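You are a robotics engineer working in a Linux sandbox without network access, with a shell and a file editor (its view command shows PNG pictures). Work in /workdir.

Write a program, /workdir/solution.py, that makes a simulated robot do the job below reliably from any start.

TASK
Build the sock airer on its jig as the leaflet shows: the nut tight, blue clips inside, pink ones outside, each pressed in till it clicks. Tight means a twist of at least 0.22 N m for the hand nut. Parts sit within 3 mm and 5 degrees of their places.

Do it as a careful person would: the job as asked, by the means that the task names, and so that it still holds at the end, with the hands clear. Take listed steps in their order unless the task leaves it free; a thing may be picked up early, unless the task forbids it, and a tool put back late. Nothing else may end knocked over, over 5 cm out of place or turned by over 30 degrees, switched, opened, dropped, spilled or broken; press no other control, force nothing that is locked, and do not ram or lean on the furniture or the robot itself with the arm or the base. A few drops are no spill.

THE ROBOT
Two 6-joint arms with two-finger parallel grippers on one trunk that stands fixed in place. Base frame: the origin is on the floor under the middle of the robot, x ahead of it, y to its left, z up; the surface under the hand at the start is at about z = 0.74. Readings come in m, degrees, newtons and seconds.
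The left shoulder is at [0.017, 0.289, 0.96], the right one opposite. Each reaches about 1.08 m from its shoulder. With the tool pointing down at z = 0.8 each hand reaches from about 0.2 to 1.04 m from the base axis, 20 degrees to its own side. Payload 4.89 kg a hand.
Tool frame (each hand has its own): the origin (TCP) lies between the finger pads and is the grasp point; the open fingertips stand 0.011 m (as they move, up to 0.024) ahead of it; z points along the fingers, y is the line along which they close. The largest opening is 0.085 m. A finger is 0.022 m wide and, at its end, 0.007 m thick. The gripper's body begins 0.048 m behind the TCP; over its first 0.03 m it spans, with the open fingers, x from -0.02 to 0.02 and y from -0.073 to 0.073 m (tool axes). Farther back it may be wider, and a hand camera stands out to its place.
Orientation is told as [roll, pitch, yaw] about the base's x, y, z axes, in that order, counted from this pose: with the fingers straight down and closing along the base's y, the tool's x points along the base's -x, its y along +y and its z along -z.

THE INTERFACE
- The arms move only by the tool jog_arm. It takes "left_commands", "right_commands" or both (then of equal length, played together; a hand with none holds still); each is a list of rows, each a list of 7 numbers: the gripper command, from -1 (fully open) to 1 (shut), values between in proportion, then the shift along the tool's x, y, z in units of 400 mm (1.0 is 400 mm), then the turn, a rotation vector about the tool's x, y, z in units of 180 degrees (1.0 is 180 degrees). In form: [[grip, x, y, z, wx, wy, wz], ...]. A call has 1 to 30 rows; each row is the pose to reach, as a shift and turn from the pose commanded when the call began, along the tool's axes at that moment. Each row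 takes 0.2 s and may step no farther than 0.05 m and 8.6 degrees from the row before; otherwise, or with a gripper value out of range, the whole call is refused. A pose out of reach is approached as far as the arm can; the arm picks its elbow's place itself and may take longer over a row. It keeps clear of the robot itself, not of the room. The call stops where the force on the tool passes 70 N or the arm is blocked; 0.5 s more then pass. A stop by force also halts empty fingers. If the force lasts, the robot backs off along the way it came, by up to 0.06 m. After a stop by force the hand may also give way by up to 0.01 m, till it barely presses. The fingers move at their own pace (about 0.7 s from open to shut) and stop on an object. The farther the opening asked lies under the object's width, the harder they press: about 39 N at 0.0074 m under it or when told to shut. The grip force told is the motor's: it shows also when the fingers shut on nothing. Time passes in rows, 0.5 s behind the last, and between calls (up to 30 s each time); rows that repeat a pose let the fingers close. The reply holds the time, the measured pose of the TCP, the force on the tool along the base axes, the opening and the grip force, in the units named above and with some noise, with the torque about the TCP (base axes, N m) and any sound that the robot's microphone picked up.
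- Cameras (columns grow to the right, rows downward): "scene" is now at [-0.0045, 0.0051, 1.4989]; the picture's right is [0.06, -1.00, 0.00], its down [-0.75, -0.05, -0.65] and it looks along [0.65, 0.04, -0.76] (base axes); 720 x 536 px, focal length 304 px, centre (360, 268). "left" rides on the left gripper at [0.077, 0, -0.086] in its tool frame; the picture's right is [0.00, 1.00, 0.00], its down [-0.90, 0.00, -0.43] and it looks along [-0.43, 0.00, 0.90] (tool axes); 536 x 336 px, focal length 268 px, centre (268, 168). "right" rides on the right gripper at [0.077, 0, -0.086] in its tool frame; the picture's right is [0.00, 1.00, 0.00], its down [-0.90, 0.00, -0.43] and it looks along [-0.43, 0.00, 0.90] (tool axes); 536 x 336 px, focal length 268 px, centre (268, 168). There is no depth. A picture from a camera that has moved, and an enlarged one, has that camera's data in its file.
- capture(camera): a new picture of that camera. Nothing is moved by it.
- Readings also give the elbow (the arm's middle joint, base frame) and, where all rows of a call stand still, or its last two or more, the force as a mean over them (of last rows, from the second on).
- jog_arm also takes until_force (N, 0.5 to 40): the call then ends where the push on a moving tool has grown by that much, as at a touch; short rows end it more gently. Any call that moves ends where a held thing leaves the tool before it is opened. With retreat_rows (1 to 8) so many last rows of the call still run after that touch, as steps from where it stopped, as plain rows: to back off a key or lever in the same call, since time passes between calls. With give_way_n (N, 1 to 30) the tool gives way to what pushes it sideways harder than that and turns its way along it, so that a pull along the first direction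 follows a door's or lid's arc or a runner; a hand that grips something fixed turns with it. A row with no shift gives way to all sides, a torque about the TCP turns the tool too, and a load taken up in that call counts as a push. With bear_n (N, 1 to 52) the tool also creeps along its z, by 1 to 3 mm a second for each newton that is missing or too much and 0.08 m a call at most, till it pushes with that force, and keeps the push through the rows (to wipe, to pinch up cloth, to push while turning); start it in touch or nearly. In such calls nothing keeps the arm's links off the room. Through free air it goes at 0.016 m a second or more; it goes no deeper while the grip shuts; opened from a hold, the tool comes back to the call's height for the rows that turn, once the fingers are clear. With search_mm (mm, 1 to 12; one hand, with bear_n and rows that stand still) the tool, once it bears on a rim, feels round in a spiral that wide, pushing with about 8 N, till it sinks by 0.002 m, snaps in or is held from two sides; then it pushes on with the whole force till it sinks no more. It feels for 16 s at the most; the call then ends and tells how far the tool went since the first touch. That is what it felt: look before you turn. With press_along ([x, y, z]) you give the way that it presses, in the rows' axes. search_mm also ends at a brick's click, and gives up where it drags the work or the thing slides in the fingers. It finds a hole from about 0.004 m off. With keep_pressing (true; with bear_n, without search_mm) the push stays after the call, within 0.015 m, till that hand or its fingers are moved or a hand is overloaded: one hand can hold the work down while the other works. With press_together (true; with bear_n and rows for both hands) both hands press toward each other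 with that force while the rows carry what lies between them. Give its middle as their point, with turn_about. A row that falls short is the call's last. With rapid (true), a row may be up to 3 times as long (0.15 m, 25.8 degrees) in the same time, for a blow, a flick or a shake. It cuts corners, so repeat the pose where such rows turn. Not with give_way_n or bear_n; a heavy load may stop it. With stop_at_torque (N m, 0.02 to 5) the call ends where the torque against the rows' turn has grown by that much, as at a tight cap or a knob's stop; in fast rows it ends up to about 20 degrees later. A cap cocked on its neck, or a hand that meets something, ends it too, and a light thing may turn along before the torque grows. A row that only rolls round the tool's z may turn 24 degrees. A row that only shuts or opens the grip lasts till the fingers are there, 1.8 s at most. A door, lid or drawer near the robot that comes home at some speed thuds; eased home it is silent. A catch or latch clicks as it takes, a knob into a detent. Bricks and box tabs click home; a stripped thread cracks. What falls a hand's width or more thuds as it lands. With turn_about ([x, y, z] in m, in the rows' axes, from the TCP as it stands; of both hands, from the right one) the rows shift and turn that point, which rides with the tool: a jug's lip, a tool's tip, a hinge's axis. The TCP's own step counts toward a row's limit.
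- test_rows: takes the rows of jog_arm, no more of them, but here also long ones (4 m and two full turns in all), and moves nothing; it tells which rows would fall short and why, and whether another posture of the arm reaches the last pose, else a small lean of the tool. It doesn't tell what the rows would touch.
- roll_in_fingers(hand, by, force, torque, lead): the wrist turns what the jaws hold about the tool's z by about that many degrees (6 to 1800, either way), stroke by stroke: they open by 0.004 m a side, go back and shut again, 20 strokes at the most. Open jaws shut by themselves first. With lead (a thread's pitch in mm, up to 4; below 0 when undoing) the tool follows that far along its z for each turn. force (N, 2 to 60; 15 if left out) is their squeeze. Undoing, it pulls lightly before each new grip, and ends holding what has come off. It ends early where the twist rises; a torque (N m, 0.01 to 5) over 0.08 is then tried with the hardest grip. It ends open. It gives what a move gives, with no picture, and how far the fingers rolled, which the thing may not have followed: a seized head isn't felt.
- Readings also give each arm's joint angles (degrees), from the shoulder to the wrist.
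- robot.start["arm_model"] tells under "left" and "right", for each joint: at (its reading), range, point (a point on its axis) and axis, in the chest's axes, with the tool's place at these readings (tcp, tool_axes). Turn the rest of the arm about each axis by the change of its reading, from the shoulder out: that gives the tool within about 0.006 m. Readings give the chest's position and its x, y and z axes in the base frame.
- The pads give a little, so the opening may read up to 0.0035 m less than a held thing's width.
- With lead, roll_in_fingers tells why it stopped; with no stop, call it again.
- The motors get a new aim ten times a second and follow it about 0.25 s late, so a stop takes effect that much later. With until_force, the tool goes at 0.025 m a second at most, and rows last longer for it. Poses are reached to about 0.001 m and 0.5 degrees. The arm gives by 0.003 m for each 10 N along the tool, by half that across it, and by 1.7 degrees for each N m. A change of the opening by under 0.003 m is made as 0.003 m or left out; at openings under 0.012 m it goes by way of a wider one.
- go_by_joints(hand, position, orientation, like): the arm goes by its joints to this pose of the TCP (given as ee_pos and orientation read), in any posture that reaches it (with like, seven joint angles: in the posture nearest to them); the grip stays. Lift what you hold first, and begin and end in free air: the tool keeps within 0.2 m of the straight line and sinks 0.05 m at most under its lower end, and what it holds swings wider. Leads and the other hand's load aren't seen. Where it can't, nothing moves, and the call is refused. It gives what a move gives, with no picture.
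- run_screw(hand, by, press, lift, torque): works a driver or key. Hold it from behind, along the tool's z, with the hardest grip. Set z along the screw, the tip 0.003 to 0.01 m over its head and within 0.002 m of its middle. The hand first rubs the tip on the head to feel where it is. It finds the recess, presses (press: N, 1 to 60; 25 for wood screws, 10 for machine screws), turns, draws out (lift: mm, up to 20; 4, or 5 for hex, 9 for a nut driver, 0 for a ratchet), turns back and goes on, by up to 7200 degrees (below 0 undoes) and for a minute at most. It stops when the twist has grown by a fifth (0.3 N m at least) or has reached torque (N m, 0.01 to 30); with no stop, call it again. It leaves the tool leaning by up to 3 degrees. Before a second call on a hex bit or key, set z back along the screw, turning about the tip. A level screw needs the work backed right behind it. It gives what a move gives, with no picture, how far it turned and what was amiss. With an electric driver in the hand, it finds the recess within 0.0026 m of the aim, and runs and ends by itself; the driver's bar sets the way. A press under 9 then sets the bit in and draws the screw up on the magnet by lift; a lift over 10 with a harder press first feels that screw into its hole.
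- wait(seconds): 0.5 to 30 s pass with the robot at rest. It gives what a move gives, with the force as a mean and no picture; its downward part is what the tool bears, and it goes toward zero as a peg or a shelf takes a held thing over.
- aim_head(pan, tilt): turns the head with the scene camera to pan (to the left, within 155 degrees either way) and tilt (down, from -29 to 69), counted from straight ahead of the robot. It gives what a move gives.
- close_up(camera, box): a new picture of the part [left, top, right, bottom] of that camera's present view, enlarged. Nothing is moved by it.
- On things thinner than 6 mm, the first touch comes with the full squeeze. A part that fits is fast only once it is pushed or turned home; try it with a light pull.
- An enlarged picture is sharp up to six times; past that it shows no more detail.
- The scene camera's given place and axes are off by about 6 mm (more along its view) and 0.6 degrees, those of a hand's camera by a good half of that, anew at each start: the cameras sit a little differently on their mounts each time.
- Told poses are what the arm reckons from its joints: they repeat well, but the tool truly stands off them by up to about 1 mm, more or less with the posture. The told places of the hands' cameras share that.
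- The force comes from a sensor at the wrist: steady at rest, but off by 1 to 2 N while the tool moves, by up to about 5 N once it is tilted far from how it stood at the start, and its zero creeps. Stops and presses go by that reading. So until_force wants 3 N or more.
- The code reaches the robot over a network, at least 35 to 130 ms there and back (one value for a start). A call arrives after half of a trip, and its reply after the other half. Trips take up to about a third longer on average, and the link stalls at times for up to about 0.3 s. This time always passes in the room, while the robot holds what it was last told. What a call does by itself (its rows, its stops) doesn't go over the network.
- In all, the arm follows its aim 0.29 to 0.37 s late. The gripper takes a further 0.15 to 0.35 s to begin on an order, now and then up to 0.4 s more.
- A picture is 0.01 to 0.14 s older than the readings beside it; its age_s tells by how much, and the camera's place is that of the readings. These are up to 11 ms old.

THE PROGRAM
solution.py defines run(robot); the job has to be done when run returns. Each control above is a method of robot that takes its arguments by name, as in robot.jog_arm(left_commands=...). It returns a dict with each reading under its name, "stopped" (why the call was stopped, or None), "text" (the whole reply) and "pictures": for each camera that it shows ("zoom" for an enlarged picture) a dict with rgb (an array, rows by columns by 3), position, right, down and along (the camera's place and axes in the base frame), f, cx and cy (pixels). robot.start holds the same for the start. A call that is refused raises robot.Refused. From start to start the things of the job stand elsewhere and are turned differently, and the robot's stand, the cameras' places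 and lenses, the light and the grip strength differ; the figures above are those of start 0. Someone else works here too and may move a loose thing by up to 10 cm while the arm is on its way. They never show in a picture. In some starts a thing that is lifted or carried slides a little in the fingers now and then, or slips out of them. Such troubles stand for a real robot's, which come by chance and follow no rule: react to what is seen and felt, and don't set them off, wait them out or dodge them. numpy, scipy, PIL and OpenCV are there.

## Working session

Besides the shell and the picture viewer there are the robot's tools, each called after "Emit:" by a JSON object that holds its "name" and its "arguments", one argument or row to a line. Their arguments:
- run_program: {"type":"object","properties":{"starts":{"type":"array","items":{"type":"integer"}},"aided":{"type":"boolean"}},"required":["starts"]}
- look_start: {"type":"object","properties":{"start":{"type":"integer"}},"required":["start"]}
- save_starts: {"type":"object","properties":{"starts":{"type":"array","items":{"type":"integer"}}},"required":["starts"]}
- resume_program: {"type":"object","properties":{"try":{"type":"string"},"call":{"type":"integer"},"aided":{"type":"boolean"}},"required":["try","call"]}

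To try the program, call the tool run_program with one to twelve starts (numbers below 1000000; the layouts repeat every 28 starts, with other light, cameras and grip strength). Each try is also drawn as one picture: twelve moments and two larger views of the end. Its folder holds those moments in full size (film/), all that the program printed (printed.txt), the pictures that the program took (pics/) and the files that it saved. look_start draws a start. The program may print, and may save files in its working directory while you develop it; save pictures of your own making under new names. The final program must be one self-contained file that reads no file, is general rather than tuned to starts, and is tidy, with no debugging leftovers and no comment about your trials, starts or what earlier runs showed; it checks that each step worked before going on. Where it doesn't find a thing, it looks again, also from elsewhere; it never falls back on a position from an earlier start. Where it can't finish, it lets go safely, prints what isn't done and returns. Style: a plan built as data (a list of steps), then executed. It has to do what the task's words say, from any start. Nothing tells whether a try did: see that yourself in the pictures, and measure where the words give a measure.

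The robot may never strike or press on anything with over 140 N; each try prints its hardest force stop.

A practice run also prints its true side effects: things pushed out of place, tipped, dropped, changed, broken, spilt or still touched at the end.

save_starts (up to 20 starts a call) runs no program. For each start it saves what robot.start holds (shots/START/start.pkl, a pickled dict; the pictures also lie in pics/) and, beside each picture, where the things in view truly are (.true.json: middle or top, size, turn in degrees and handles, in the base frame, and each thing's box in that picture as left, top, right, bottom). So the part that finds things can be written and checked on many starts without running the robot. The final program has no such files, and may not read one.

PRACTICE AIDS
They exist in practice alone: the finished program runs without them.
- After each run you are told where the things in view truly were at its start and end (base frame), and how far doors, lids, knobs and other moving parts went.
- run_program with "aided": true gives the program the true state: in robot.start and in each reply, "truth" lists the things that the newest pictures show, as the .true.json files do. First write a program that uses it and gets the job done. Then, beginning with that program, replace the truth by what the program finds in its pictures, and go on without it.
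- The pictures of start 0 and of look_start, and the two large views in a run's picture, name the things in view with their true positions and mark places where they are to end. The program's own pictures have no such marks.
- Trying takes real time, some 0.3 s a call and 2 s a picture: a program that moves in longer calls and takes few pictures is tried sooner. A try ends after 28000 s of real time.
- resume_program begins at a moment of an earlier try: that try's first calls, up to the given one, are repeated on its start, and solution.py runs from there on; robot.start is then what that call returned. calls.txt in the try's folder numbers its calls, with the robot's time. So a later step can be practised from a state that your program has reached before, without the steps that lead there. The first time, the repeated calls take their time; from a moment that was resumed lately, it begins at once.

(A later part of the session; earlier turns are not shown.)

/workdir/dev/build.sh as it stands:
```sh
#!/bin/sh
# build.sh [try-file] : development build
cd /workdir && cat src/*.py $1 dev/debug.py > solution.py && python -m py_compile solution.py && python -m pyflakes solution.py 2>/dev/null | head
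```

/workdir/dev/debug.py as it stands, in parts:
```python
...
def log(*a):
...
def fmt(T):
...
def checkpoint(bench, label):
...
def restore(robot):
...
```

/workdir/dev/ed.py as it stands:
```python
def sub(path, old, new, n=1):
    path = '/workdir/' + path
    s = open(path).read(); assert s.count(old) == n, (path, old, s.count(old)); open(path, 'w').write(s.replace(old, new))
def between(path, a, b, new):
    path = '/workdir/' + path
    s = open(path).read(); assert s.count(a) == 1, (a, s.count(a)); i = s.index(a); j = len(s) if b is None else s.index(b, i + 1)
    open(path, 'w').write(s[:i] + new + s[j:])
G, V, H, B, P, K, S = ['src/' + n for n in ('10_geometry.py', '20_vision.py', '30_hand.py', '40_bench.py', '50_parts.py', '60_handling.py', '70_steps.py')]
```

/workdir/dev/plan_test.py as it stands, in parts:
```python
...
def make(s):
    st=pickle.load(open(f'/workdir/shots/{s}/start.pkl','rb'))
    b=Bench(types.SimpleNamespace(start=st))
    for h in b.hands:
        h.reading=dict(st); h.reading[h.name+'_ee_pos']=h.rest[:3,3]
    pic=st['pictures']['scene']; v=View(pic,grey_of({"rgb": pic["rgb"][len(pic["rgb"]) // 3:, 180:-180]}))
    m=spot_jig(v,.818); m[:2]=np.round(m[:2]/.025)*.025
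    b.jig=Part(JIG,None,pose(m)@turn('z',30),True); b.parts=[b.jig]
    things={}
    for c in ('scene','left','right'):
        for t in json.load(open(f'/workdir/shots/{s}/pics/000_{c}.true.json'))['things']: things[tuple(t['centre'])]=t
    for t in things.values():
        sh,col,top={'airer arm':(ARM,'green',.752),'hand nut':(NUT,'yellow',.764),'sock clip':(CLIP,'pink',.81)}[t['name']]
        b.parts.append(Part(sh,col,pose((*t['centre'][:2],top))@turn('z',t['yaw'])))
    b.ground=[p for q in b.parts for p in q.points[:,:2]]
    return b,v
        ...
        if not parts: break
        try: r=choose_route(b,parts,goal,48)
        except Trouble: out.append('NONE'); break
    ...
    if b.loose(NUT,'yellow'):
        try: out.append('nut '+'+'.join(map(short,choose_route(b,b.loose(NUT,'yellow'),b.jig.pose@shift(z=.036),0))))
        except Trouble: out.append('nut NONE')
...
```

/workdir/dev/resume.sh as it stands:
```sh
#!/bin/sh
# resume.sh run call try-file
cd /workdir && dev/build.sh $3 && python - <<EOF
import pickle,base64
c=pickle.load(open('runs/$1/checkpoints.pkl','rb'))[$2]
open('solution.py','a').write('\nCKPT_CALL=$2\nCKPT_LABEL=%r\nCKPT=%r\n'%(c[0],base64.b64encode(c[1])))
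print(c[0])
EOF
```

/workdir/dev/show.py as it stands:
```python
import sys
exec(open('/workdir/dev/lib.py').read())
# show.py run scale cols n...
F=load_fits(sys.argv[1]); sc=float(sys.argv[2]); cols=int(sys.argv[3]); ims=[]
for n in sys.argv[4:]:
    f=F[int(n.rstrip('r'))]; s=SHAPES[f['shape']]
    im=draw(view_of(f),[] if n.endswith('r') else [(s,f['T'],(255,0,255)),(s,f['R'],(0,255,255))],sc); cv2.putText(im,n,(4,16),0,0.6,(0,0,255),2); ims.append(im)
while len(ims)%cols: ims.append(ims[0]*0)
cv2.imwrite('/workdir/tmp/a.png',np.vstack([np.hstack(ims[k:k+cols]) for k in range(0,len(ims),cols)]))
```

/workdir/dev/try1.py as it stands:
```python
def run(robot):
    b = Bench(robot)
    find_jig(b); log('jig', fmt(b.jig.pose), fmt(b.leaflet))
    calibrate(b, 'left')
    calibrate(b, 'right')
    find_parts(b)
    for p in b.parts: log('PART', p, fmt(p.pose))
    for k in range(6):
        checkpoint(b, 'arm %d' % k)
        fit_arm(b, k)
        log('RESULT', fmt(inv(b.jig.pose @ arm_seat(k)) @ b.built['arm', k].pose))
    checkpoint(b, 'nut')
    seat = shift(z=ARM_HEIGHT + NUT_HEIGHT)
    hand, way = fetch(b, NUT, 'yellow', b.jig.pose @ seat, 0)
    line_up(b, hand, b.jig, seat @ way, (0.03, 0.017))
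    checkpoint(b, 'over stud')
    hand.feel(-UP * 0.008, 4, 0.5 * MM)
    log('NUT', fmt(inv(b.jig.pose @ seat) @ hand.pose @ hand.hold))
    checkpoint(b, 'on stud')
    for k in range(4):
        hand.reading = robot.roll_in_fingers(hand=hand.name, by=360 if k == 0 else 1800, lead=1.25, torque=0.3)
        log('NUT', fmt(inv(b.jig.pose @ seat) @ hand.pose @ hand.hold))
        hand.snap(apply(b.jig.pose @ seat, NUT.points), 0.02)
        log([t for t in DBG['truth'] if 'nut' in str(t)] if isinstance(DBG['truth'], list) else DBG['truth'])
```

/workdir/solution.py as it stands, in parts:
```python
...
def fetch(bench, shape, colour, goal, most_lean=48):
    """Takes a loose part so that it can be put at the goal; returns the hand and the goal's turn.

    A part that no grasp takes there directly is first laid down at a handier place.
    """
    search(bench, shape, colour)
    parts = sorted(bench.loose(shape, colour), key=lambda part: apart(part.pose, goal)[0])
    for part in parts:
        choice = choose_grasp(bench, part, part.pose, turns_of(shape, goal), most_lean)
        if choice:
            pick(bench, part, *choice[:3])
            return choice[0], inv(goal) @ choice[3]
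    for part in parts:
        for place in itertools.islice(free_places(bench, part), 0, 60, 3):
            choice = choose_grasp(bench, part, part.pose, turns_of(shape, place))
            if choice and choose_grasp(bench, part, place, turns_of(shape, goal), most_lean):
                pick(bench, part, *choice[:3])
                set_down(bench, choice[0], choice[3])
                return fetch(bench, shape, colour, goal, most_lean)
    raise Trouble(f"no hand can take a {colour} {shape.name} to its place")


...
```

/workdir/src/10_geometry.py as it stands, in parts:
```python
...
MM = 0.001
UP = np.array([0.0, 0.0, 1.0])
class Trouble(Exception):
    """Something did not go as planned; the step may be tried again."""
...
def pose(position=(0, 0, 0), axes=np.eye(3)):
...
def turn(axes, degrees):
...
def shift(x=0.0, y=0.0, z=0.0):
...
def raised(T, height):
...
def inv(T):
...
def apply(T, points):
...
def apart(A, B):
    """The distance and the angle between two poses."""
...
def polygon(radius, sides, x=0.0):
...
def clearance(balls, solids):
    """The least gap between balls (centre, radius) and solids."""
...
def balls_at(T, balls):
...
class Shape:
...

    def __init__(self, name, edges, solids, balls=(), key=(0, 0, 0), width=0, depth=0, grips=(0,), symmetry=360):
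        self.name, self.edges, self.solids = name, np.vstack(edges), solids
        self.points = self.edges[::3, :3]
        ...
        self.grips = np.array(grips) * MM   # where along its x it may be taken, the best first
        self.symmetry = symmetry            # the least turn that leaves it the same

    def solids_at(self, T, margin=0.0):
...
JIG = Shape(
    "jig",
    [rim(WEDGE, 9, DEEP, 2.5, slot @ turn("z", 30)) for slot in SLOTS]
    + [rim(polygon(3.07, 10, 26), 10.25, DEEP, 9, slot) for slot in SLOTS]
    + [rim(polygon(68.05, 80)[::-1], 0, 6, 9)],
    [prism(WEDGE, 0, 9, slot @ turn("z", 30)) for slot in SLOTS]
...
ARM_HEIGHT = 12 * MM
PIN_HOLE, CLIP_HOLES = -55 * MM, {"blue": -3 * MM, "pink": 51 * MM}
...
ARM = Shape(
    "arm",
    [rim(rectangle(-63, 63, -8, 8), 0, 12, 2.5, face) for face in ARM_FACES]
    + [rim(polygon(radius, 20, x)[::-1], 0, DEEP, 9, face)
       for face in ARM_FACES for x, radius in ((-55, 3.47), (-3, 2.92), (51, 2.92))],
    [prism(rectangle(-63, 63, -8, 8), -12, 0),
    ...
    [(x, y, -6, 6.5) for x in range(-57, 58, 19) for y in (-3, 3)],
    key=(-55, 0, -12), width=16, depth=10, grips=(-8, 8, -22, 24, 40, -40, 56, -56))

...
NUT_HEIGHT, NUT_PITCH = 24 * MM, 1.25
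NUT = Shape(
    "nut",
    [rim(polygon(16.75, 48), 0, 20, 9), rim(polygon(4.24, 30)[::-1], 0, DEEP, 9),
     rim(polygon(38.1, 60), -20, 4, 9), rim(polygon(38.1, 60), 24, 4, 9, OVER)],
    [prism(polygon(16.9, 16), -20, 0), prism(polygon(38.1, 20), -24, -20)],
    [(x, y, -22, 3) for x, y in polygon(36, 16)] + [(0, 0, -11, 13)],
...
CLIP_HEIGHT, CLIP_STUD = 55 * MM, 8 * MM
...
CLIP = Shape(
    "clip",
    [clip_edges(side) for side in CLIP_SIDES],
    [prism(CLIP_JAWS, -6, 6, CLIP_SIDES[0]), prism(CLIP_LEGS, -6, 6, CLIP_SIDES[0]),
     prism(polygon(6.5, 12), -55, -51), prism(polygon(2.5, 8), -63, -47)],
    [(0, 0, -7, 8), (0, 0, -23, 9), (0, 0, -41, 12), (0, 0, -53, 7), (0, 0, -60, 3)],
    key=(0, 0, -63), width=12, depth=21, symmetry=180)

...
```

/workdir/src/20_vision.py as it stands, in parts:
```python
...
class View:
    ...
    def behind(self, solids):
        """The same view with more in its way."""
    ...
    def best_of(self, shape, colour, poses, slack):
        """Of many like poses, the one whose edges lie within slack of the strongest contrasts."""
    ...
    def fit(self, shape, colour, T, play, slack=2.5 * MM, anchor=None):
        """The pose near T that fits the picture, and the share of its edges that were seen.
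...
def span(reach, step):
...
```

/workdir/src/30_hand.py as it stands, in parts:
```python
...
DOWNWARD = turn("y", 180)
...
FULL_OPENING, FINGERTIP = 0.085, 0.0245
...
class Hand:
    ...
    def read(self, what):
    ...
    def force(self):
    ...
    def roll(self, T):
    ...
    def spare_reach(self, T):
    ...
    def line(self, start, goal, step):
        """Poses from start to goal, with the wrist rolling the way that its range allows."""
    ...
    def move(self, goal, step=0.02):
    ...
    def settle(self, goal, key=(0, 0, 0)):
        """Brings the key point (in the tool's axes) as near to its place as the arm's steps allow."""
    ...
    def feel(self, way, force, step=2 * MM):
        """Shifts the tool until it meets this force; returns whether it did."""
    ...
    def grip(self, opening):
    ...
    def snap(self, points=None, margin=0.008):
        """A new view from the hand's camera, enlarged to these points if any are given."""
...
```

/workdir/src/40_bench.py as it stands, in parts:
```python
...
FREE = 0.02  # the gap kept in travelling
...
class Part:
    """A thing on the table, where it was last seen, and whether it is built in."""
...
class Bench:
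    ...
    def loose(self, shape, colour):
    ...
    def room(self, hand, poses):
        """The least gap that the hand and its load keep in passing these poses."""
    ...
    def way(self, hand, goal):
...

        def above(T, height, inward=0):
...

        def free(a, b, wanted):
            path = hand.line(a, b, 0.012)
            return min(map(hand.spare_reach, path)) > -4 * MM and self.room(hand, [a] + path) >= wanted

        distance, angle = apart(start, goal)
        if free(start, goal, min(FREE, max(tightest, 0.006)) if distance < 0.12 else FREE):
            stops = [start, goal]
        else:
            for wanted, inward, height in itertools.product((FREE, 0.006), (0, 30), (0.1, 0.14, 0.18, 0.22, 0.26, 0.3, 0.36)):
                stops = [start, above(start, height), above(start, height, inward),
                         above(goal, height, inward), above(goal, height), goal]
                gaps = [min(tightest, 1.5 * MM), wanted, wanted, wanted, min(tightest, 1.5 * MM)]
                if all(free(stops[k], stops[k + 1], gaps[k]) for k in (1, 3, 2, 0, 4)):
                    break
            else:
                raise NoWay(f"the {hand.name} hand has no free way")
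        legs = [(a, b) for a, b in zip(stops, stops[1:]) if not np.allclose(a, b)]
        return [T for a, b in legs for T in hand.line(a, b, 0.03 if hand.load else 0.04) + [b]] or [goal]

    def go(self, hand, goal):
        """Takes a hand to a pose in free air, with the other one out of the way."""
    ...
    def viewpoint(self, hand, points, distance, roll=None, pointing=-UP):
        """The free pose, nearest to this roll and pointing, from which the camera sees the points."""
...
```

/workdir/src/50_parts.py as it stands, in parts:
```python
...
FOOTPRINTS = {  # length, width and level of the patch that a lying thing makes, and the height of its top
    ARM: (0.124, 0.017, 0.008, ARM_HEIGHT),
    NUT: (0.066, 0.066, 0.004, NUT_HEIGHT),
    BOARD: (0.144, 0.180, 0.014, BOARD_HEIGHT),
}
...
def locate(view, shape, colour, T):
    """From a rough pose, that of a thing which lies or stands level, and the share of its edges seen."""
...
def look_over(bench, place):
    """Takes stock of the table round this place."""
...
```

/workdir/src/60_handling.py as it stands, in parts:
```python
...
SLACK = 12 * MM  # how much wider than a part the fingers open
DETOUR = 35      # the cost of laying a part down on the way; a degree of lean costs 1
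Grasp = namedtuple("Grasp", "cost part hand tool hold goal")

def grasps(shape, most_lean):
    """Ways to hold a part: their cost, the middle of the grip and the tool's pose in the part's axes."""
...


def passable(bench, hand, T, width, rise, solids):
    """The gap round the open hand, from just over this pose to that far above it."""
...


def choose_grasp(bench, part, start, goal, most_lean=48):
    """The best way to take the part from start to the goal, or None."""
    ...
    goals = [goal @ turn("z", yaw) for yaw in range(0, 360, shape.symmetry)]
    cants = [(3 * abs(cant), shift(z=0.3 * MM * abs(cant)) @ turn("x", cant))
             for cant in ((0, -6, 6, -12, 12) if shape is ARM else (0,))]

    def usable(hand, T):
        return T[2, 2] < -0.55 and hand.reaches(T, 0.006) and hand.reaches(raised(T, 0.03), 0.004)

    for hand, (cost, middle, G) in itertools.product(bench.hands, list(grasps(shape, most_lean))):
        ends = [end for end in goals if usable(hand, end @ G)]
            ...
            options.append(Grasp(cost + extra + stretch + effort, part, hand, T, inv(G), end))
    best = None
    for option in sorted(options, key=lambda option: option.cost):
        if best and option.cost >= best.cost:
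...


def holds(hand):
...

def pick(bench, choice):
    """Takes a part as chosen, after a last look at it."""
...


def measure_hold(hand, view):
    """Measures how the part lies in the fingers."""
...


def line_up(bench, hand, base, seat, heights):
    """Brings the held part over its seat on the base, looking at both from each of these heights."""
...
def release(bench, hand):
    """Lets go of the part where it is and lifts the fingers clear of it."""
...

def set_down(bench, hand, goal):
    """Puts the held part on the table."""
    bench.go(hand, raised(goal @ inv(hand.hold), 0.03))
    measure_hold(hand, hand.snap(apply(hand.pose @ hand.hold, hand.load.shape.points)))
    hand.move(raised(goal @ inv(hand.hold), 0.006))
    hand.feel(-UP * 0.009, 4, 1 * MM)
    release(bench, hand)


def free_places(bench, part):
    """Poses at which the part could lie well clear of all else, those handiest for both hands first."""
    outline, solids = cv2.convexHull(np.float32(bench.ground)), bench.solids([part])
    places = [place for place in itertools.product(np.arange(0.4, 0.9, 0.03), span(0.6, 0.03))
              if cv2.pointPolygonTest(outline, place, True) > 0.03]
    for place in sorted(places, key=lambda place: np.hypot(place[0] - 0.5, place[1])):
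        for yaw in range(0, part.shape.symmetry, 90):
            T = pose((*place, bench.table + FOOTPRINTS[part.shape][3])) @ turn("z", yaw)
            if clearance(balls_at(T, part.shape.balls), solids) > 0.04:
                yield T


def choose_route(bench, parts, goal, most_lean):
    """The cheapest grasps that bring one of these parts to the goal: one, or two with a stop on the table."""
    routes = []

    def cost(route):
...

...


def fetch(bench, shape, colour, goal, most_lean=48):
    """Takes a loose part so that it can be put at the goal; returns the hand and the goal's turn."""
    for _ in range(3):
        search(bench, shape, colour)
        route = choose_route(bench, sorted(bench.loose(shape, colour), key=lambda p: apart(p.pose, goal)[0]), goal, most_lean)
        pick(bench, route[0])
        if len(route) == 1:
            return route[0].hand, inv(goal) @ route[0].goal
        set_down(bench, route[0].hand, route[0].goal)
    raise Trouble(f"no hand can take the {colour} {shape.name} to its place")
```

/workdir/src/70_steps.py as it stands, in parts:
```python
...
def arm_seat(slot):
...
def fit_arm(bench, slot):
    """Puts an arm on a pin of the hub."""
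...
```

```bash
cd /workdir && python - <<'E'
exec(open('/workdir/dev/ed.py').read())
sub(G,'grips=(0,), symmetry=360):','grips=(0,), lean=0,\n                 symmetry=360):')
sub(G,'''        self.symmetry = symmetry ''','''        self.lean = lean                    # how far the tool may lean while it is built in
        self.symmetry = symmetry ''')
sub(G,'56, -56))','56, -56), lean=30)')
sub(G,'depth=21, symmetry','depth=21, lean=36, symmetry')
between(K,'def grasps(','def passable(','''def grasps(shape, for_fitting):
    """Ways to hold a part: their cost, the middle of the grip and the tool's pose in the part's axes."""
    grips = [x for x in shape.grips if abs(x) < 0.03 or not for_fitting]
    yaws, leans = range(0, 360, min(shape.symmetry, 180)), span(shape.lean if for_fitting else 48, 6)
    for (rank, x), yaw, lean in itertools.product(enumerate(grips), yaws, leans):
        sine, cosine = np.sin(np.radians(lean)), np.cos(np.radians(lean))
        middle = shift(x, 0, (6 * cosine + 11 * abs(sine)) * MM - shape.depth)
        G = middle @ turn("z", yaw) @ turn("y", lean) @ DOWNWARD @ shift(z=6 * MM - FINGERTIP)
        key_unseen, grazing = shape.key[0] * G[0, 0] < 0, max(0, -lean - 18)
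        yield 3 * rank + abs(lean) + for_fitting * (15 * key_unseen + 3 * grazing), middle, G


''')
sub(K,'def choose_grasp(bench, part, start, goal, most_lean=48)','def choose_grasp(bench, part, start, goal, for_fitting=True)')
sub(K,'list(grasps(shape, most_lean))','list(grasps(shape, for_fitting))')
between(K,'def choose_route(','def fetch(','''def choose_route(bench, parts, goal):
    """The cheapest grasps that bring one of these parts to the goal: one, or two with a stop on the table."""
    def cost(route):
        return sum(grasp.cost + DETOUR for grasp in route) - DETOUR if all(route) else np.inf

    best = [None]
    for part in parts:
        if cost(best) > 15:
            best = min(best, [choose_grasp(bench, part, part.pose, goal)], key=cost)
    for part in parts:
        if cost(best) > DETOUR + 25 and part.shape in FOOTPRINTS:
            stops = ((place, choose_grasp(bench, part, place, goal)) for place in free_places(bench, part))
            for place, second in itertools.islice((stop for stop in stops if stop[1]), 4):
                best = min(best, [choose_grasp(bench, part, part.pose, place, False), second], key=cost)
    if not all(best):
        raise Trouble(f"no hand can take the {parts[0]} to its place")
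    return best


''')
sub(K,'def fetch(bench, shape, colour, goal, most_lean=48)','def fetch(bench, shape, colour, goal)')
sub(K,'''        route = choose_route(bench, sorted(bench.loose(shape, colour), key=lambda p: apart(p.pose, goal)[0]), goal, most_lean)
''','''        parts = sorted(bench.loose(shape, colour), key=lambda part: apart(part.pose, goal)[0])
        route = choose_route(bench, parts, goal)
''')
sub('dev/try1.py',"b.jig.pose @ seat, 0)","b.jig.pose @ seat)")
s=open('/workdir/dev/plan_test.py').read().replace('goal,48)','goal)').replace('shift(z=.036),0)','shift(z=.036))')
s=s.replace("    b.ground=","    b.parts.append(Part(NUT,'yellow',pose((*(m[:2]+(.24,.09)),.764))))\n    b.ground=")
open('/workdir/dev/plan_test.py','w').write(s)
E
(OMP_NUM_THREADS=1 python dev/plan_test.py 0 2 5 18 20 > tmp/p0.txt 2>&1 & OMP_NUM_THREADS=1 python dev/plan_test.py 1 7 19 21 27 > tmp/p1.txt 2>&1; wait); sort -n tmp/p0.txt tmp/p1.txt; dev/build.sh dev/try1.py
```

```text
0 [ 0.75 -0.05] near 0.186 nut l40(x-0 l24 c0)+l6(x-0 l-0 c0) 5s
1 [0.725 0.05 ] near 0.195 r64(x24 l12 c6) nut l26(x0 l12 c0)+l5(x-0 l-0 c0) pink0 r25(x-0 l-12 c0) 10s
2 [0.775 0.05 ] near 0.161 nut l39(x-0 l-24 c0)+l5(x-0 l-0 c0) pink0 r55(x-0 l-24 c0) pink1 r31(x-0 l-18 c0) pink5 r31(x-0 l-18 c0) 5s
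5 [0.775 0.   ] near 0.162 l60(x56 l6 c6)+r12(x-8 l-0 c0) nut l44(x-0 l30 c0)+l6(x-0 l-0 c0) pink0 l27(x-0 l-12 c0) 12s
7 [ 0.825 -0.05 ] near 0.142 l30(x-8 l-18 c0) l32(x-8 l-18 c0) r49(x24 l-6 c6) nut NONE pink0 r52(x-0 l-24 c0) pink1 r24(x-0 l-12 c0) pink5 r29(x-0 l-18 c0) 6s
18 [0.8 0. ] near 0.162 l6(x-8 l-0 c0)+r15(x-8 l-0 c0) nut l52(x0 l-36 c0)+l6(x0 l-0 c0) pink0 l29(x-0 l-12 c0) pink5 r25(x-0 l-12 c0) 7s
19 [0.625 0.   ] near 0.170 l66(x-22 l-18 c12) nut l10(x-0 l-0 c0) 18s
20 [0.675 0.1  ] near 0.141 nut l12(x-0 l-0 c0) pink0 r25(x-0 l-12 c0) 2s
21 [0.725 0.05 ] near 0.216 l37(x-56 l-6 c0)+l5(x-8 l-0 c0) nut l26(x0 l12 c0)+l5(x-0 l-0 c0) pink0 r26(x-0 l-12 c0) 8s
27 [ 0.675 -0.1  ] near 0.166 l72(x-56 l-42 c0)+r8(x-8 l-0 c0) nut r26(x-0 l-12 c0)+l6(x-0 l-0 c0) 28s
```

Emit:
{"name": "run_program", "arguments": {
  "starts": [19],
  "aided": true
}}

```text
start 19: the program crashed; ended at 302 s after 159 calls; force stops 0; side effects: sa arm1 is still touched; picture: runs/015_start19/film.png
truly, at the start (base frame, m): airer arm middle [0.551, 0.167, 0.747], turned 11.0 degrees; airer arm middle [0.407, 0.237, 0.747], turned -134.0 degrees; airer arm middle [0.544, 0.29, 0.747], turned 20.0 degrees; airer arm middle [0.724, 0.283, 0.747], turned -19.0 degrees; airer arm middle [0.564, 0.42, 0.747], turned -12.0 degrees; airer arm middle [0.612, 0.546, 0.747], turned -5.0 degrees; sock clip middle [0.523, -0.323, 0.778], turned -30.0 degrees; sock clip middle [0.479, -0.296, 0.778], turned -30.0 degrees; sock clip middle [0.457, -0.23, 0.778], turned -30.0 degrees; sock clip middle [0.547, -0.283, 0.778], turned -30.0 degrees; sock clip middle [0.504, -0.151, 0.778], turned -30.0 degrees; sock clip middle [0.48, -0.191, 0.778], turned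 -30.0 degrees; sock clip middle [0.549, -0.177, 0.778], turned -30.0 degrees; sock clip middle [0.502, -0.257, 0.778], turned -30.0 degrees; sock clip middle [0.57, -0.243, 0.778], turned -30.0 degrees; sock clip middle [0.525, -0.217, 0.778], turned -30.0 degrees
truly, at the end (base frame, m): airer arm middle [0.626, -0.084, 0.831], turned -90.0 degrees; airer arm middle [0.625, 0.08, 0.825], turned 90.0 degrees; airer arm middle [0.695, 0.041, 0.825], turned 31.0 degrees; airer arm middle [0.695, -0.041, 0.825], turned -30.0 degrees; airer arm middle [0.555, 0.039, 0.825], turned 151.0 degrees; airer arm middle [0.555, -0.041, 0.825], turned -150.0 degrees; sock clip middle [0.523, -0.323, 0.778], turned -30.0 degrees; sock clip middle [0.479, -0.296, 0.778], turned -30.0 degrees; sock clip middle [0.457, -0.23, 0.778], turned -30.0 degrees; sock clip middle [0.547, -0.283, 0.778], turned -30.0 degrees; sock clip middle [0.504, -0.151, 0.778], turned -30.0 degrees; sock clip middle [0.48, -0.191, 0.778], turned -30.0 degrees; sock clip middle [0.549, -0.177, 0.778], turned -30.0 degrees; sock clip middle [0.502, -0.257, 0.778], turned -30.0 degrees; sock clip middle [0.57, -0.243, 0.778], turned -30.0 degrees; sock clip middle [0.525, -0.217, 0.778], turned -30.0 degrees
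Traceback (most recent call last):
  File "solution.py", line 1303, in run
    _run(robot)
    ~~~~^^^^^^^
  File "solution.py", line 1185, in run
    fit_arm(b, k)
    ~~~~~~~^^^^^^
  File "solution.py", line 1169, in fit_arm
    raise Trouble(f"the arm stops {high / MM:.0f} mm over its seat")
<run_path>.Trouble: the arm stops 12 mm over its seat
```

```bash
cd /workdir && L=runs/015_start19/log.txt; grep -E 'RESULT|LINE_UP|TROUBLE|CHECKP|TAKE|ROUTE' $L | cut -c1-150; awk '/CHECKPOINT.*nut/{n++} n>=1' $L | cut -c1-420
```

```text
TAKE_STOCK -> ga0 yn0 bc6 pc6 wb1
TAKE_STOCK -> ga0 yn1 bc6 pc6 wb1
TAKE_STOCK -> ga3 yn1 bc6 pc6 wb1
TAKE_STOCK -> ga5 yn1 bc6 pc6 wb1
TAKE_STOCK -> ga6 yn1 bc6 pc6 wb1
CHECKPOINT 61 arm 0
CHOOSE_ROUTE -> cost 4 left green arm at [723.2 283.8 752.0 | -0.00 0.00 -18.63] tool [715.6 286.4 766.5 | -0.00 0.00 -18.63] hold [-8.0 0.0 14.5 | 0.
LINE_UP -> in seat frame [0.0 -0.4 14.0 | 0.39 -0.01 -0.16] key err [ 0.03 -0.13 14.04]
RESULT [-0.1 -0.4 1.1 | -0.02 0.50 -0.13]
CHECKPOINT 79 arm 1
CHOOSE_ROUTE -> cost 4 left green arm at [543.3 290.0 752.0 | 0.00 0.00 20.11] tool [535.8 287.3 766.5 | 0.00 0.00 20.11] hold [-8.0 0.0 14.5 | 0.00 0
LINE_UP -> in seat frame [0.0 0.6 14.3 | -0.23 -0.04 0.37] key err [ 0.04  0.23 14.22]
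RESULT [0.1 0.4 0.6 | -0.03 0.31 0.36]
CHECKPOINT 93 arm 2
CHOOSE_ROUTE -> cost 6 left green arm at [406.2 236.7 751.9 | -0.00 -0.00 -133.64] tool [411.7 242.5 766.4 | -0.00 -0.00 -133.64] hold [-8.0 0.0 14.5 
LINE_UP -> in seat frame [0.1 -0.1 14.6 | 0.30 0.14 -0.11] key err [ 0.09  0.06 14.72]
RESULT [-0.7 -0.2 1.1 | -0.01 0.64 -0.09]
CHECKPOINT 110 arm 3
CHOOSE_ROUTE -> cost 20 left green arm at [563.1 419.6 752.1 | 0.01 -0.00 -11.90] tool [555.3 421.3 766.6 | -0.01 0.00 168.10] hold [8.0 -0.0 14.5 | 0
LINE_UP -> in seat frame [-0.1 0.8 13.6 | -0.19 -0.02 0.44] key err [-0.05  0.32 13.56]
RESULT [-0.0 0.9 1.0 | -0.01 -0.13 0.48]
CHECKPOINT 129 arm 4
CHOOSE_ROUTE -> cost 6 left green arm at [611.3 545.1 752.0 | 0.00 0.00 -5.06] tool [603.3 545.8 766.5 | 0.00 0.00 -5.06] hold [-8.0 0.0 14.5 | 0.00 0
LINE_UP -> in seat frame [-0.1 -0.2 14.4 | -0.13 -0.02 -0.06] key err [-0.1  -0.16 14.38]
RESULT [-0.1 -0.0 0.7 | 0.00 0.16 -0.04]
CHECKPOINT 144 arm 5
CHOOSE_ROUTE -> cost 61 left green arm at [550.3 166.6 752.0 | 0.00 0.00 10.83] tool [524.2 165.4 771.5 | -12.26 -11.73 13.36] hold [-21.9 0.0 21.3 | 
LINE_UP -> in seat frame [0.4 0.2 14.0 | -0.24 -0.19 -0.05] key err [ 0.44  0.16 13.84]
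TROUBLE the arm stops 12 mm over its seat
```

```bash
cd /workdir && L=runs/015_start19/log.txt; awk '/CHECKPOINT.*arm 5/{n++} n>=1' $L | cut -c1-250; N=$(grep -c ' fit ' $L); python dev/show.py 015_start19 1.5 2 $((N-5)) $((N-1)) 
```

```text
CHECKPOINT 144 arm 5
CHOOSE_ROUTE -> cost 61 left green arm at [550.3 166.6 752.0 | 0.00 0.00 10.83] tool [524.2 165.4 771.5 | -12.26 -11.73 13.36] hold [-21.9 0.0 21.3 | 0.00 12.00 0.00] rolls 24 -63 spare 0.143 0.203
    t284.0 l 29  [0.5233, 0.1655, 0.7952] [-12.2, -11.5, 13.4] F [0.2, 0.4, 0.2] w 0.0284 0.0 
  fit 91 arm green [550.5 166.2 751.7 | 0.00 0.01 10.74] seen 1.00 of 128 f 481
  fit 92 arm green [550.5 166.2 751.7 | -0.00 0.01 10.74] seen 1.00 of 128 f 481
  fit 93 arm green [546.0 165.3 751.4 | -0.00 -0.01 -169.26] seen 0.56 of 130 f 481
    settle x3 [0.5242, 0.1655, 0.7954] [-12.3, -12.0, 13.5] key err [-0.08  0.42  0.32] ang 0.36
    t289.0 l 8 {'until_force': 5} [0.5244, 0.1655, 0.7716] [-12.3, -12.0, 13.4] F [-0.1, 0.4, 0.6] w 0.0284 0.1 
    t290.7 l 2  [0.5244, 0.1655, 0.7718] [-12.3, -12.0, 13.4] F [-0.8, 0.8, 2.2] w 0.0169 37.0 
    t291.9 l 3 {'until_force': 15} [0.5242, 0.1654, 0.7853] [-12.3, -12.0, 13.4] F [0.2, 0.4, -0.4] w 0.0169 37.0 
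PICK -> [-21.6 0.0 21.9 | 0.00 12.00 0.00] key [34.7   0.   22.21]
    t297.4 l 24  [0.6254, -0.0555, 0.8714] [0.1, -12.2, -89.4] F [0.5, 0.1, 0.8] w 0.0169 36.5 
  fit 94 arm green [626.3 -78.5 853.4 | 0.17 1.05 -88.52] seen 0.71 of 178 f 268
MEASURE_HOLD -> [-18.7 0.6 22.4 | -0.26 13.25 -0.88] key [37.57 -0.19 21.49]
  fit 95 jig None [624.7 -0.7 817.6 | 0.05 0.06 -29.48] seen 0.99 of 69 f 268
    settle x2 [0.6251, -0.0581, 0.8616] [-0.4, -13.4, -90.2] key err [-0.07  0.2   0.47] ang 0.37
  fit 96 arm green [625.4 -82.0 843.0 | -0.27 1.29 -89.53] seen 0.79 of 178 f 268
MEASURE_HOLD -> [-18.9 0.5 23.6 | -0.30 14.69 -0.79] key [37.34 -0.19 21.26]
  fit 97 jig None [624.5 -0.6 817.4 | 0.05 0.08 -29.48] seen 0.99 of 68 f 268
    settle x1 [0.6252, -0.0577, 0.8613] [-0.4, -14.8, -90.2] key err [ 0.18 -0.46 -0.16] ang 0.31
LINE_UP -> in seat frame [0.4 0.2 14.0 | -0.24 -0.19 -0.05] key err [ 0.44  0.16 13.84]
    t302.2 l 16 {'until_force': 4} [0.6256, -0.0572, 0.8588] [-0.4, -14.9, -90.2] F [0.1, 0.1, 1.5] w 0.0166 36.9 stopped in row 7 (left hand): touch
TROUBLE the arm stops 12 mm over its seat
REAL 224 s, cpu 34 s
```

View /workdir/tmp/a.png

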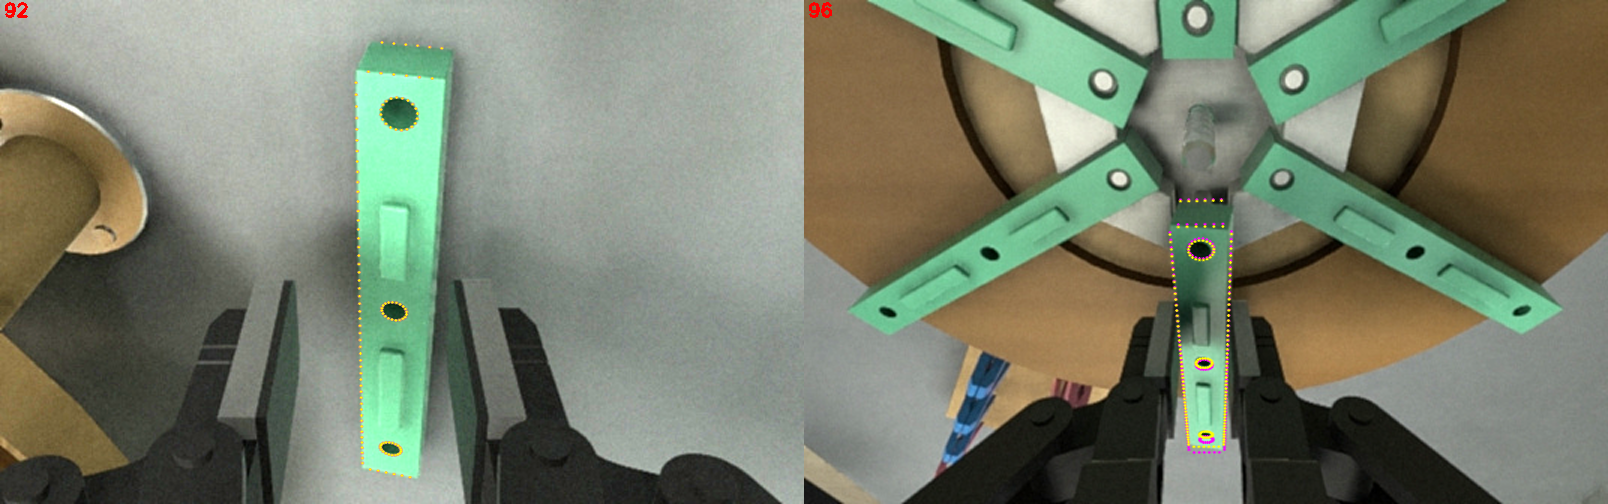

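```bash
cd /workdir && python - <<'E'
exec(open('/workdir/dev/ed.py').read())
sub(K,'if shape is ARM else (0,))]','if shape is ARM and not for_fitting else (0,))]')
between(K,'''    for hand, (cost, middle, G) in itertools.product(bench.hands''','''    best = None
    for option''','''    for hand, (cost, G) in itertools.product(bench.hands, list(grasps(shape, for_fitting))):
        T = start @ G
        for end in goals if usable(hand, T) else ():
            if usable(hand, end @ G):
                stretch = sum(150 * max(0, 0.06 - hand.spare_reach(P)) for P in (T, end @ G))
                effort = 0.01 * abs(hand.roll(T) - hand.roll(end @ G)) + 10 * apart(hand.pose, T)[0]
                options.append(Grasp(cost + stretch + effort, part, hand, T, inv(G), end))
''')
between(K,'    cants = [(3 * abs','\n    def usable','')
between(K,'def grasps(','def passable(','''def grasps(shape, for_fitting):
    """Ways to hold a part: their cost and the tool's pose in the part's axes.

    Merely to be shifted, an arm may be held by its end, or with the fingers canted against its sides.
    """
    grips = [x for x in shape.grips if abs(x) < 0.03 or not for_fitting]
    yaws, leans = range(0, 360, min(shape.symmetry, 180)), span(shape.lean if for_fitting else 48, 6)
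    cants = span(12, 6) if shape is ARM and not for_fitting else (0,)
    for (rank, x), yaw, lean, cant in itertools.product(enumerate(grips), yaws, leans, cants):
        height = 6 * np.cos(np.radians(lean)) + 11 * abs(np.sin(np.radians(lean))) + 0.3 * abs(cant)
        G = shift(x, 0, height * MM - shape.depth) @ turn("ZXY", (yaw, cant, lean)) @ DOWNWARD
        key_unseen, grazing = shape.key[0] * G[0, 0] < 0, max(0, -lean - 18)
        cost = 3 * rank + abs(lean) + 3 * abs(cant) + for_fitting * (15 * key_unseen + 3 * grazing)
        yield cost, G @ shift(z=6 * MM - FINGERTIP)


''')
between(K,'def pick(','def measure_hold(','''def confirm(bench, hand, part):
    """Measures the part under the hand anew; returns whether it lies about where it was thought to."""
    view = hand.snap(part.points).behind(bench.solids([part]))
    T, seen = locate(view, part.shape, part.colour, part.pose)
    distance, angle = apart(T, part.pose)
    if seen > 0.6 and distance < 0.006 and angle < 12:
        part.pose = T
        return True
    bench.parts.remove(part)
    look_over(bench, part.pose[:2, 3])
    return False


def pick(bench, choice):
    """Takes a part as chosen; returns False if a last look shows that it has been moved."""
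    part, hand, grasp = choice.part, choice.hand, inv(choice.hold)
    rise = np.round(part.shape.depth + 0.014, 3)
    hand.grip(part.shape.width + SLACK)
    bench.go(hand, raised(choice.tool, rise))
    if not confirm(bench, hand, part):
        return False
    hand.settle(raised(part.pose @ grasp, rise), (0, 0, FINGERTIP))
    if hand.feel(-UP * rise, 5, 3 * MM):
        short = hand.pose[2, 3] - choice.tool[2, 3] > 2 * MM
        hand.move(raised(hand.pose, rise if short else 1 * MM))
        if short:
            raise Trouble(f"the fingers met something beside the {part}")
    offset = apply(inv(hand.pose), part.pose[:3, 3]) - choice.hold[:3, 3]
    hand.load, hand.hold = part, pose(offset * (1, 0, 1)) @ choice.hold
    hand.grip(0)
    if not holds(hand):
        raise Trouble(f"the fingers did not get the {part}")
    if hand.feel(UP * 0.014, 15, 5 * MM):
        raise Trouble(f"the {part} did not come up")
    return True


''')
between(K,'def set_down(','def choose_route(','''def set_down(bench, hand, goal):
    """Puts the held part on the table."""
    part = hand.load
    bench.go(hand, raised(goal @ inv(hand.hold), 0.014))
    hand.feel(-UP * 0.014, 5, 1.5 * MM)
    release(bench, hand)
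    part.pose = goal
    confirm(bench, hand, part)


def free_places(bench, part):
    """Poses at which the part could lie clear of all else: close by, then at places handy for both hands."""
    outline, solids = cv2.convexHull(np.float32(bench.ground)), bench.solids([part])
    near = [pose((*step, 0)) @ part.pose for radius in (0.05, 0.09) for step in polygon(radius, 12)]
    near.sort(key=lambda T: np.hypot(T[0, 3] - 0.5, T[1, 3]) + 2 * apart(T, part.pose)[0])
    handy = sorted(itertools.product(np.arange(0.4, 0.9, 0.04), span(0.6, 0.04)), key=lambda p: np.hypot(p[0] - 0.5, p[1]))
    handy = [pose((*place, bench.table + FOOTPRINTS[part.shape][3])) @ turn("z", yaw)
             for place in handy for yaw in range(0, part.shape.symmetry, 90)]
    for poses in (near, handy):
        yield from itertools.islice((T for T in poses if cv2.pointPolygonTest(outline, T[:2, 3], True) > 0
                                     and clearance(balls_at(T, part.shape.balls), solids) > 0.02
                                     and clearance(balls_at(T, part.shape.balls), JIG.solids_at(bench.jig.pose)) > 0.05), 8)


''')
sub(K,'''            stops = ((place, choose_grasp(bench, part, place, goal)) for place in free_places(bench, part))
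            for place, second in itertools.islice((stop for stop in stops if stop[1]), 4):
                best = min(best, [choose_grasp(bench, part, part.pose, place, False), second], key=cost)
''','''            for place in free_places(bench, part):
                second = choose_grasp(bench, part, place, goal)
                if second and (len(best) == 1 or second.cost < best[1].cost - 10 or best[1].part is not part):
                    best = min(best, [choose_grasp(bench, part, part.pose, place, False), second], key=cost)
''')
sub(K,'''        pick(bench, route[0])
        if len(route) == 1:
            return route[0].hand, inv(goal) @ route[0].goal
        set_down(bench, route[0].hand, route[0].goal)
''','''        if pick(bench, route[0]):
            if len(route) == 1:
                return route[0].hand, inv(goal) @ route[0].goal
            set_down(bench, route[0].hand, route[0].goal)
''')
sub(K,'    for _ in range(3):\n        search','    for _ in range(5):\n        search')
between(B,'        def free(a, b, wanted):','            else:\n                raise NoWay','''        def free(a, b, wanted):
            path = [a] + hand.line(a, b, 0.012)
            between = [T for T in path if min(apart(T, start)[0], apart(T, goal)[0]) > 0.025]
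            return (min(map(hand.spare_reach, path)) > -4 * MM and self.room(hand, path) >= min(wanted, tightest)
                    and (not between or self.room(hand, between) >= wanted))

        if free(start, goal, 0.006 if apart(start, goal)[0] < 0.12 else FREE):
            stops = [start, goal]
        else:
            for wanted, inward, height in itertools.product((FREE, 0.006), (0, 30), np.arange(0.1, 0.4, 0.04)):
                stops = [start, above(start, height), above(start, height, inward),
                         above(goal, height, inward), above(goal, height), goal]
                gaps = [min(tightest, 1 * MM), wanted, wanted, wanted, min(tightest, 1 * MM)]
                if all(free(stops[k], stops[k + 1], gaps[k]) for k in (1, 3, 2, 0, 4)):
                    break
''')
E
cat > dev/try2.py <<'E'
def run(robot):
    b = restore(robot)
    for k in range(5, 6):
        fit_arm(b, k)
        log('RESULT', fmt(inv(b.jig.pose @ arm_seat(k)) @ b.built['arm', k].pose))
E
sed -n "/checkpoint(b, 'nut')/,\$p" dev/try1.py >> dev/try2.py; dev/resume.sh 015_start19 144 dev/try2.py
```

```text
arm 5
```

Emit:
{"name": "resume_program", "arguments": {
  "try": "015_start19",
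  "call": 144,
  "aided": true
}}

```text
start 19: the program ran to its end; ended at 508 s after 48 calls; force stops 0; side effects: none; picture: runs/016_start19/film.png
truly, at the start (base frame, m): airer arm middle [0.551, 0.167, 0.747], turned 11.0 degrees; airer arm middle [0.407, 0.237, 0.747], turned -134.0 degrees; airer arm middle [0.544, 0.29, 0.747], turned 20.0 degrees; airer arm middle [0.724, 0.283, 0.747], turned -19.0 degrees; airer arm middle [0.564, 0.42, 0.747], turned -12.0 degrees; airer arm middle [0.612, 0.546, 0.747], turned -5.0 degrees; sock clip middle [0.523, -0.323, 0.778], turned -30.0 degrees; sock clip middle [0.479, -0.296, 0.778], turned -30.0 degrees; sock clip middle [0.457, -0.23, 0.778], turned -30.0 degrees; sock clip middle [0.547, -0.283, 0.778], turned -30.0 degrees; sock clip middle [0.504, -0.151, 0.778], turned -30.0 degrees; sock clip middle [0.48, -0.191, 0.778], turned -30.0 degrees; sock clip middle [0.549, -0.177, 0.778], turned -30.0 degrees; sock clip middle [0.502, -0.257, 0.778], turned -30.0 degrees; sock clip middle [0.57, -0.243, 0.778], turned -30.0 degrees; sock clip middle [0.525, -0.217, 0.778], turned -30.0 degrees
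truly, at the end (base frame, m): airer arm middle [0.628, -0.081, 0.825], turned -87.0 degrees; airer arm middle [0.623, 0.081, 0.825], turned 92.0 degrees; airer arm middle [0.694, 0.043, 0.825], turned 33.0 degrees; airer arm middle [0.696, -0.039, 0.825], turned -28.0 degrees; airer arm middle [0.554, 0.038, 0.825], turned 153.0 degrees; airer arm middle [0.556, -0.043, 0.825], turned -147.0 degrees; sock clip middle [0.523, -0.323, 0.778], turned -30.0 degrees; sock clip middle [0.479, -0.296, 0.778], turned -30.0 degrees; sock clip middle [0.457, -0.23, 0.778], turned -30.0 degrees; sock clip middle [0.547, -0.283, 0.778], turned -30.0 degrees; sock clip middle [0.504, -0.151, 0.778], turned -30.0 degrees; sock clip middle [0.48, -0.191, 0.778], turned -30.0 degrees; sock clip middle [0.549, -0.177, 0.778], turned -30.0 degrees; sock clip middle [0.502, -0.257, 0.778], turned -30.0 degrees; sock clip middle [0.57, -0.243, 0.778], turned -30.0 degrees; sock clip middle [0.525, -0.217, 0.778], turned -30.0 degrees
```

```bash
cd /workdir && L=runs/016_start19/log.txt; grep -E 'RESULT|LINE_UP|TROUBLE|CHECKP|TAKE|ROUTE' $L | cut -c1-150; awk '/CHECKPOINT.*nut/{n++} n>=1' $L | cut -c1-520
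```

```text
CHOOSE_ROUTE -> cost 35 left green arm at [550.3 166.6 752.0 | 0.00 0.00 10.83] tool [491.5 155.3 768.3 | 0.00 -12.00 10.83] hold [-55.2 0.0 28.3 | 0.
CHOOSE_ROUTE -> cost 1 left green arm at [525.2 209.6 751.7 | -0.00 0.04 10.72] tool [517.4 208.1 766.2 | -0.00 0.04 10.72] hold [-8.0 0.0 14.5 | 0.00
LINE_UP -> in seat frame [-0.4 -0.4 13.8 | 0.35 -0.28 -0.04] key err [-0.38 -0.24 13.49]
RESULT [-0.7 0.0 1.0 | 0.00 0.20 0.07]
CHECKPOINT 170 nut
CHOOSE_ROUTE -> cost 4 left yellow nut at [866.2 118.7 764.1 | 0.00 -0.00 79.98] tool [866.2 118.7 771.1 | 0.00 -0.00 79.98] hold [-0.0 0.0 7.0 | 0.00
LINE_UP -> in seat frame [-0.3 0.1 17.1 | -0.42 -0.30 0.06] key err [-0.18 -0.08 17.08]
CHECKPOINT 183 over stud
CHECKPOINT 184 on stud
CHECKPOINT 170 nut
CHOOSE_ROUTE -> cost 4 left yellow nut at [866.2 118.7 764.1 | 0.00 -0.00 79.98] tool [866.2 118.7 771.1 | 0.00 -0.00 79.98] hold [-0.0 0.0 7.0 | 0.00 0.00 0.00] rolls 92 86 spare 0.057 0.200
    t311.6 l 2  [0.6249, -0.0732, 0.8663] [0.3, -0.3, -89.3] F [0.7, -0.4, -0.3] w 0.0454 0.1 
    t318.1 l 29  [0.8661, 0.1189, 0.8036] [-0.1, 0.0, 80.1] F [0.7, 0.3, 0.3] w 0.0454 0.0 
  fit 15 nut yellow [866.2 117.9 764.1 | -0.00 0.01 82.18] seen 0.91 of 123 f 667
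  fit 16 nut yellow [866.2 117.9 764.2 | -0.01 0.02 80.57] seen 0.90 of 126 f 667
    settle x1 [0.8661, 0.1179, 0.8037] [-0.1, 0.0, 80.6] key err [-0.1   0.    0.54] ang 0.10
    t322.0 l 11 {'until_force': 5} [0.866, 0.1179, 0.7722] [-0.1, 0.0, 80.6] F [0.4, -0.2, 0.1] w 0.0454 0.1 
    t323.4 l 2  [0.866, 0.1179, 0.7724] [-0.1, 0.0, 80.6] F [0.6, -0.1, 0.5] w 0.0338 36.4 
    t324.6 l 3 {'until_force': 15} [0.8661, 0.1176, 0.7855] [-0.1, 0.0, 80.6] F [0.6, -0.1, -0.7] w 0.0338 36.7 
PICK -> [-0.0 0.0 8.0 | 0.00 0.00 0.00] key [-0.04  0.   32.04]
    t329.0 l 18  [0.6241, -0.0005, 0.8915] [0.1, -0.3, 60.5] F [0.7, 0.3, -0.2] w 0.0338 36.5 
  fit 17 nut yellow [624.2 -0.1 883.3 | 0.15 -0.15 60.50] seen 0.88 of 114 f 416
MEASURE_HOLD -> [-0.4 0.1 8.2 | -0.05 0.15 0.00] key [-0.31  0.12 32.18]
  fit 18 jig None [624.5 -0.8 817.4 | 0.06 0.09 -29.61] seen 0.98 of 48 f 416
    settle x2 [0.6243, -0.0017, 0.8784] [0.3, -0.7, 60.6] key err [-0.15 -0.1  -0.21] ang 0.60
  fit 19 nut yellow [624.4 -1.2 870.2 | 0.38 -0.56 60.60] seen 0.88 of 113 f 421
MEASURE_HOLD -> [-0.4 0.1 8.2 | -0.08 0.14 0.00] key [-0.33  0.14 32.2 ]
  fit 20 jig None [624.7 -1.1 817.4 | 0.06 0.10 -29.56] seen 0.92 of 50 f 421
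    settle x1 [0.6243, -0.0018, 0.8787] [-0.4, -0.5, 60.5] key err [-0.01 -0.22  0.08] ang 0.52
LINE_UP -> in seat frame [-0.3 0.1 17.1 | -0.42 -0.30 0.06] key err [-0.18 -0.08 17.08]
CHECKPOINT 183 over stud
    t335.6 l 16 {'until_force': 4} [0.6242, -0.0016, 0.8699] [-0.3, -0.5, 60.5] F [0.7, 0.6, -1.1] w 0.0338 36.6 
NUT [-0.3 -0.2 8.3 | -0.32 -0.30 90.06]
CHECKPOINT 184 on stud
    CALL roll_in_fingers {'hand': 'left', 'by': 360, 'lead': 1.25, 'torque': 0.3} fingers rolled: 360.0 | strokes: 3 [0.6247, -0.0004, 0.8697] [0.1, 0.4, -119.6] [1.0, 0.2, 0.0] [-0.02, 0.15, 0.01] 0.0508
NUT [-0.3 0.3 8.1 | 0.27 0.48 -90.04]
[]
    CALL roll_in_fingers {'hand': 'left', 'by': 1800, 'lead': 1.25, 'torque': 0.3} fingers rolled: 960.0 | strokes: 6 [0.6246, -0.001, 0.8677] [0.1, 0.2, -179.5] [0.8, 0.2, -0.1] [-0.04, 0.12, -0.01] 0.0508
NUT [-0.4 -0.2 6.1 | 0.28 0.40 -149.94]
[]
    CALL roll_in_fingers {'hand': 'left', 'by': 1800, 'lead': 1.25, 'torque': 0.3} fingers rolled: 847.0 | strokes: 7 | stopped: the twist at the wrist rose to the torque asked for [0.6247, 0.0001, 0.8663] [0.2, -0.1, -98.2] [1.3, 0.0, 0.3] [-0.02, 0.18, -0.01] 0.0511
NUT [-0.3 0.7 4.7 | 0.34 -0.05 -68.64]
[]
    CALL roll_in_fingers {'hand': 'left', 'by': 1800, 'lead': 1.25, 'torque': 0.3} fingers rolled: 1.0 | strokes: 2 | stopped: the twist at the wrist rose to the torque asked for [0.6245, 0.0, 0.8663] [0.1, -0.1, -102.5] [1.1, 0.0, 0.1] [-0.02, 0.16, 0.0] 0.0497
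NUT [-0.5 0.5 4.7 | 0.25 -0.05 -72.94]
[]
REAL 257 s, cpu 5 s
```

```bash
cd /workdir && cat > dev/try2.py <<'E'
def survey(b, hand):
    pts = apply(b.jig.pose, np.c_[polygon(0.15, 12), np.zeros(12)])
    b.go(hand, b.viewpoint(hand, pts, 0.36)); hand.grip(FULL_OPENING)
    for k in range(6):
        arm = b.built['arm', k]
        view = hand.snap(arm.points, 0.015).behind(b.solids([arm, b.jig], 1 * MM))
        T = view.best_of(ARM, 'green', [arm.pose @ shift(PIN_HOLE) @ turn('z', a) @ shift(-PIN_HOLE) for a in span(5, 0.5)], 1 * MM)
        arm.pose, seen = view.fit(ARM, 'green', T, (2, 2, 2, .3, .3, 2))
        log('ARM', k, fmt(inv(b.jig.pose @ arm_seat(k)) @ arm.pose))
def run(robot):
    b = restore(robot); hand = b.hands[0]; nut = hand.load
    seat = shift(z=ARM_HEIGHT + NUT_HEIGHT)
    hand.feel(-UP * 0.006, 4, 0.5 * MM)
    log('NUT', fmt(inv(b.jig.pose @ seat) @ hand.pose @ hand.hold))
    for k in range(6):
        hand.reading = robot.roll_in_fingers(hand=hand.name, by=1800, lead=1.25, torque=0.3)
        if hand.reading['stopped']: break
    hand.load = None; hand.opening = 0.05; nut.fixed = True; nut.pose = b.jig.pose @ seat
    hand.move(raised(hand.pose, 0.04))
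    nut.pose, seen = hand.snap(nut.points).fit(NUT, 'yellow', nut.pose, (2, 2, 5, 1, 1, .01))
    log('NUT', fmt(inv(b.jig.pose @ seat) @ nut.pose))
    checkpoint(b, 'tight')
    survey(b, hand)
    hand.grip(0.036)
    for k in (1, 2):
        arm = b.built['arm', k]
        S = b.jig.pose @ arm_seat(k)
        T = S @ shift(0.045, 0, FINGERTIP - 0.009) @ DOWNWARD
        b.go(hand, raised(T, 0.02)); hand.move(T)
        for j in range(6): hand.move(S @ shift(0, -0.004 - 0.0012 * j) @ inv(S) @ T)
        hand.move(T); hand.move(raised(T, 0.03))
    survey(b, hand)
    checkpoint(b, 'straight')
    arm = b.built['arm', 0]
    seat = shift(CLIP_HOLES['blue'], 0, CLIP_HEIGHT)
    hand, way = fetch(b, CLIP, 'blue', arm.pose @ seat)
    line_up(b, hand, arm, seat @ way, (CLIP_STUD + 0.016, CLIP_STUD + 0.002))
    checkpoint(b, 'over hole')
    goal = arm.pose @ seat @ way @ inv(hand.hold)
    for j in range(30):
        h0 = hand.pose
        R = h0[:3, :3]
        hand.reading = robot.jog_arm(**{hand.name + '_commands': [[1, *(R.T @ (0, 0, -0.001) / 0.4), 0, 0, 0]]})
        log('PRESS %.1f' % ((hand.pose[2, 3] - goal[2, 3]) * 1000), hand.force, hand.read('wrist_torque'), [l for l in hand.reading['text'].split('\n') if not l.startswith(('t:', 'left', 'right', 'chest', 'head'))], [k for k in hand.reading if not k.startswith(('left', 'right', 'chest', 'head'))] if j == 0 or 'click' in hand.reading['text'] else '')
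        if hand.force[2] > 38: break
    measure_hold(hand, hand.snap(apply(hand.pose @ hand.hold, CLIP.points)))
E
dev/resume.sh 016_start19 184 dev/try2.py
```

```text
on stud
```

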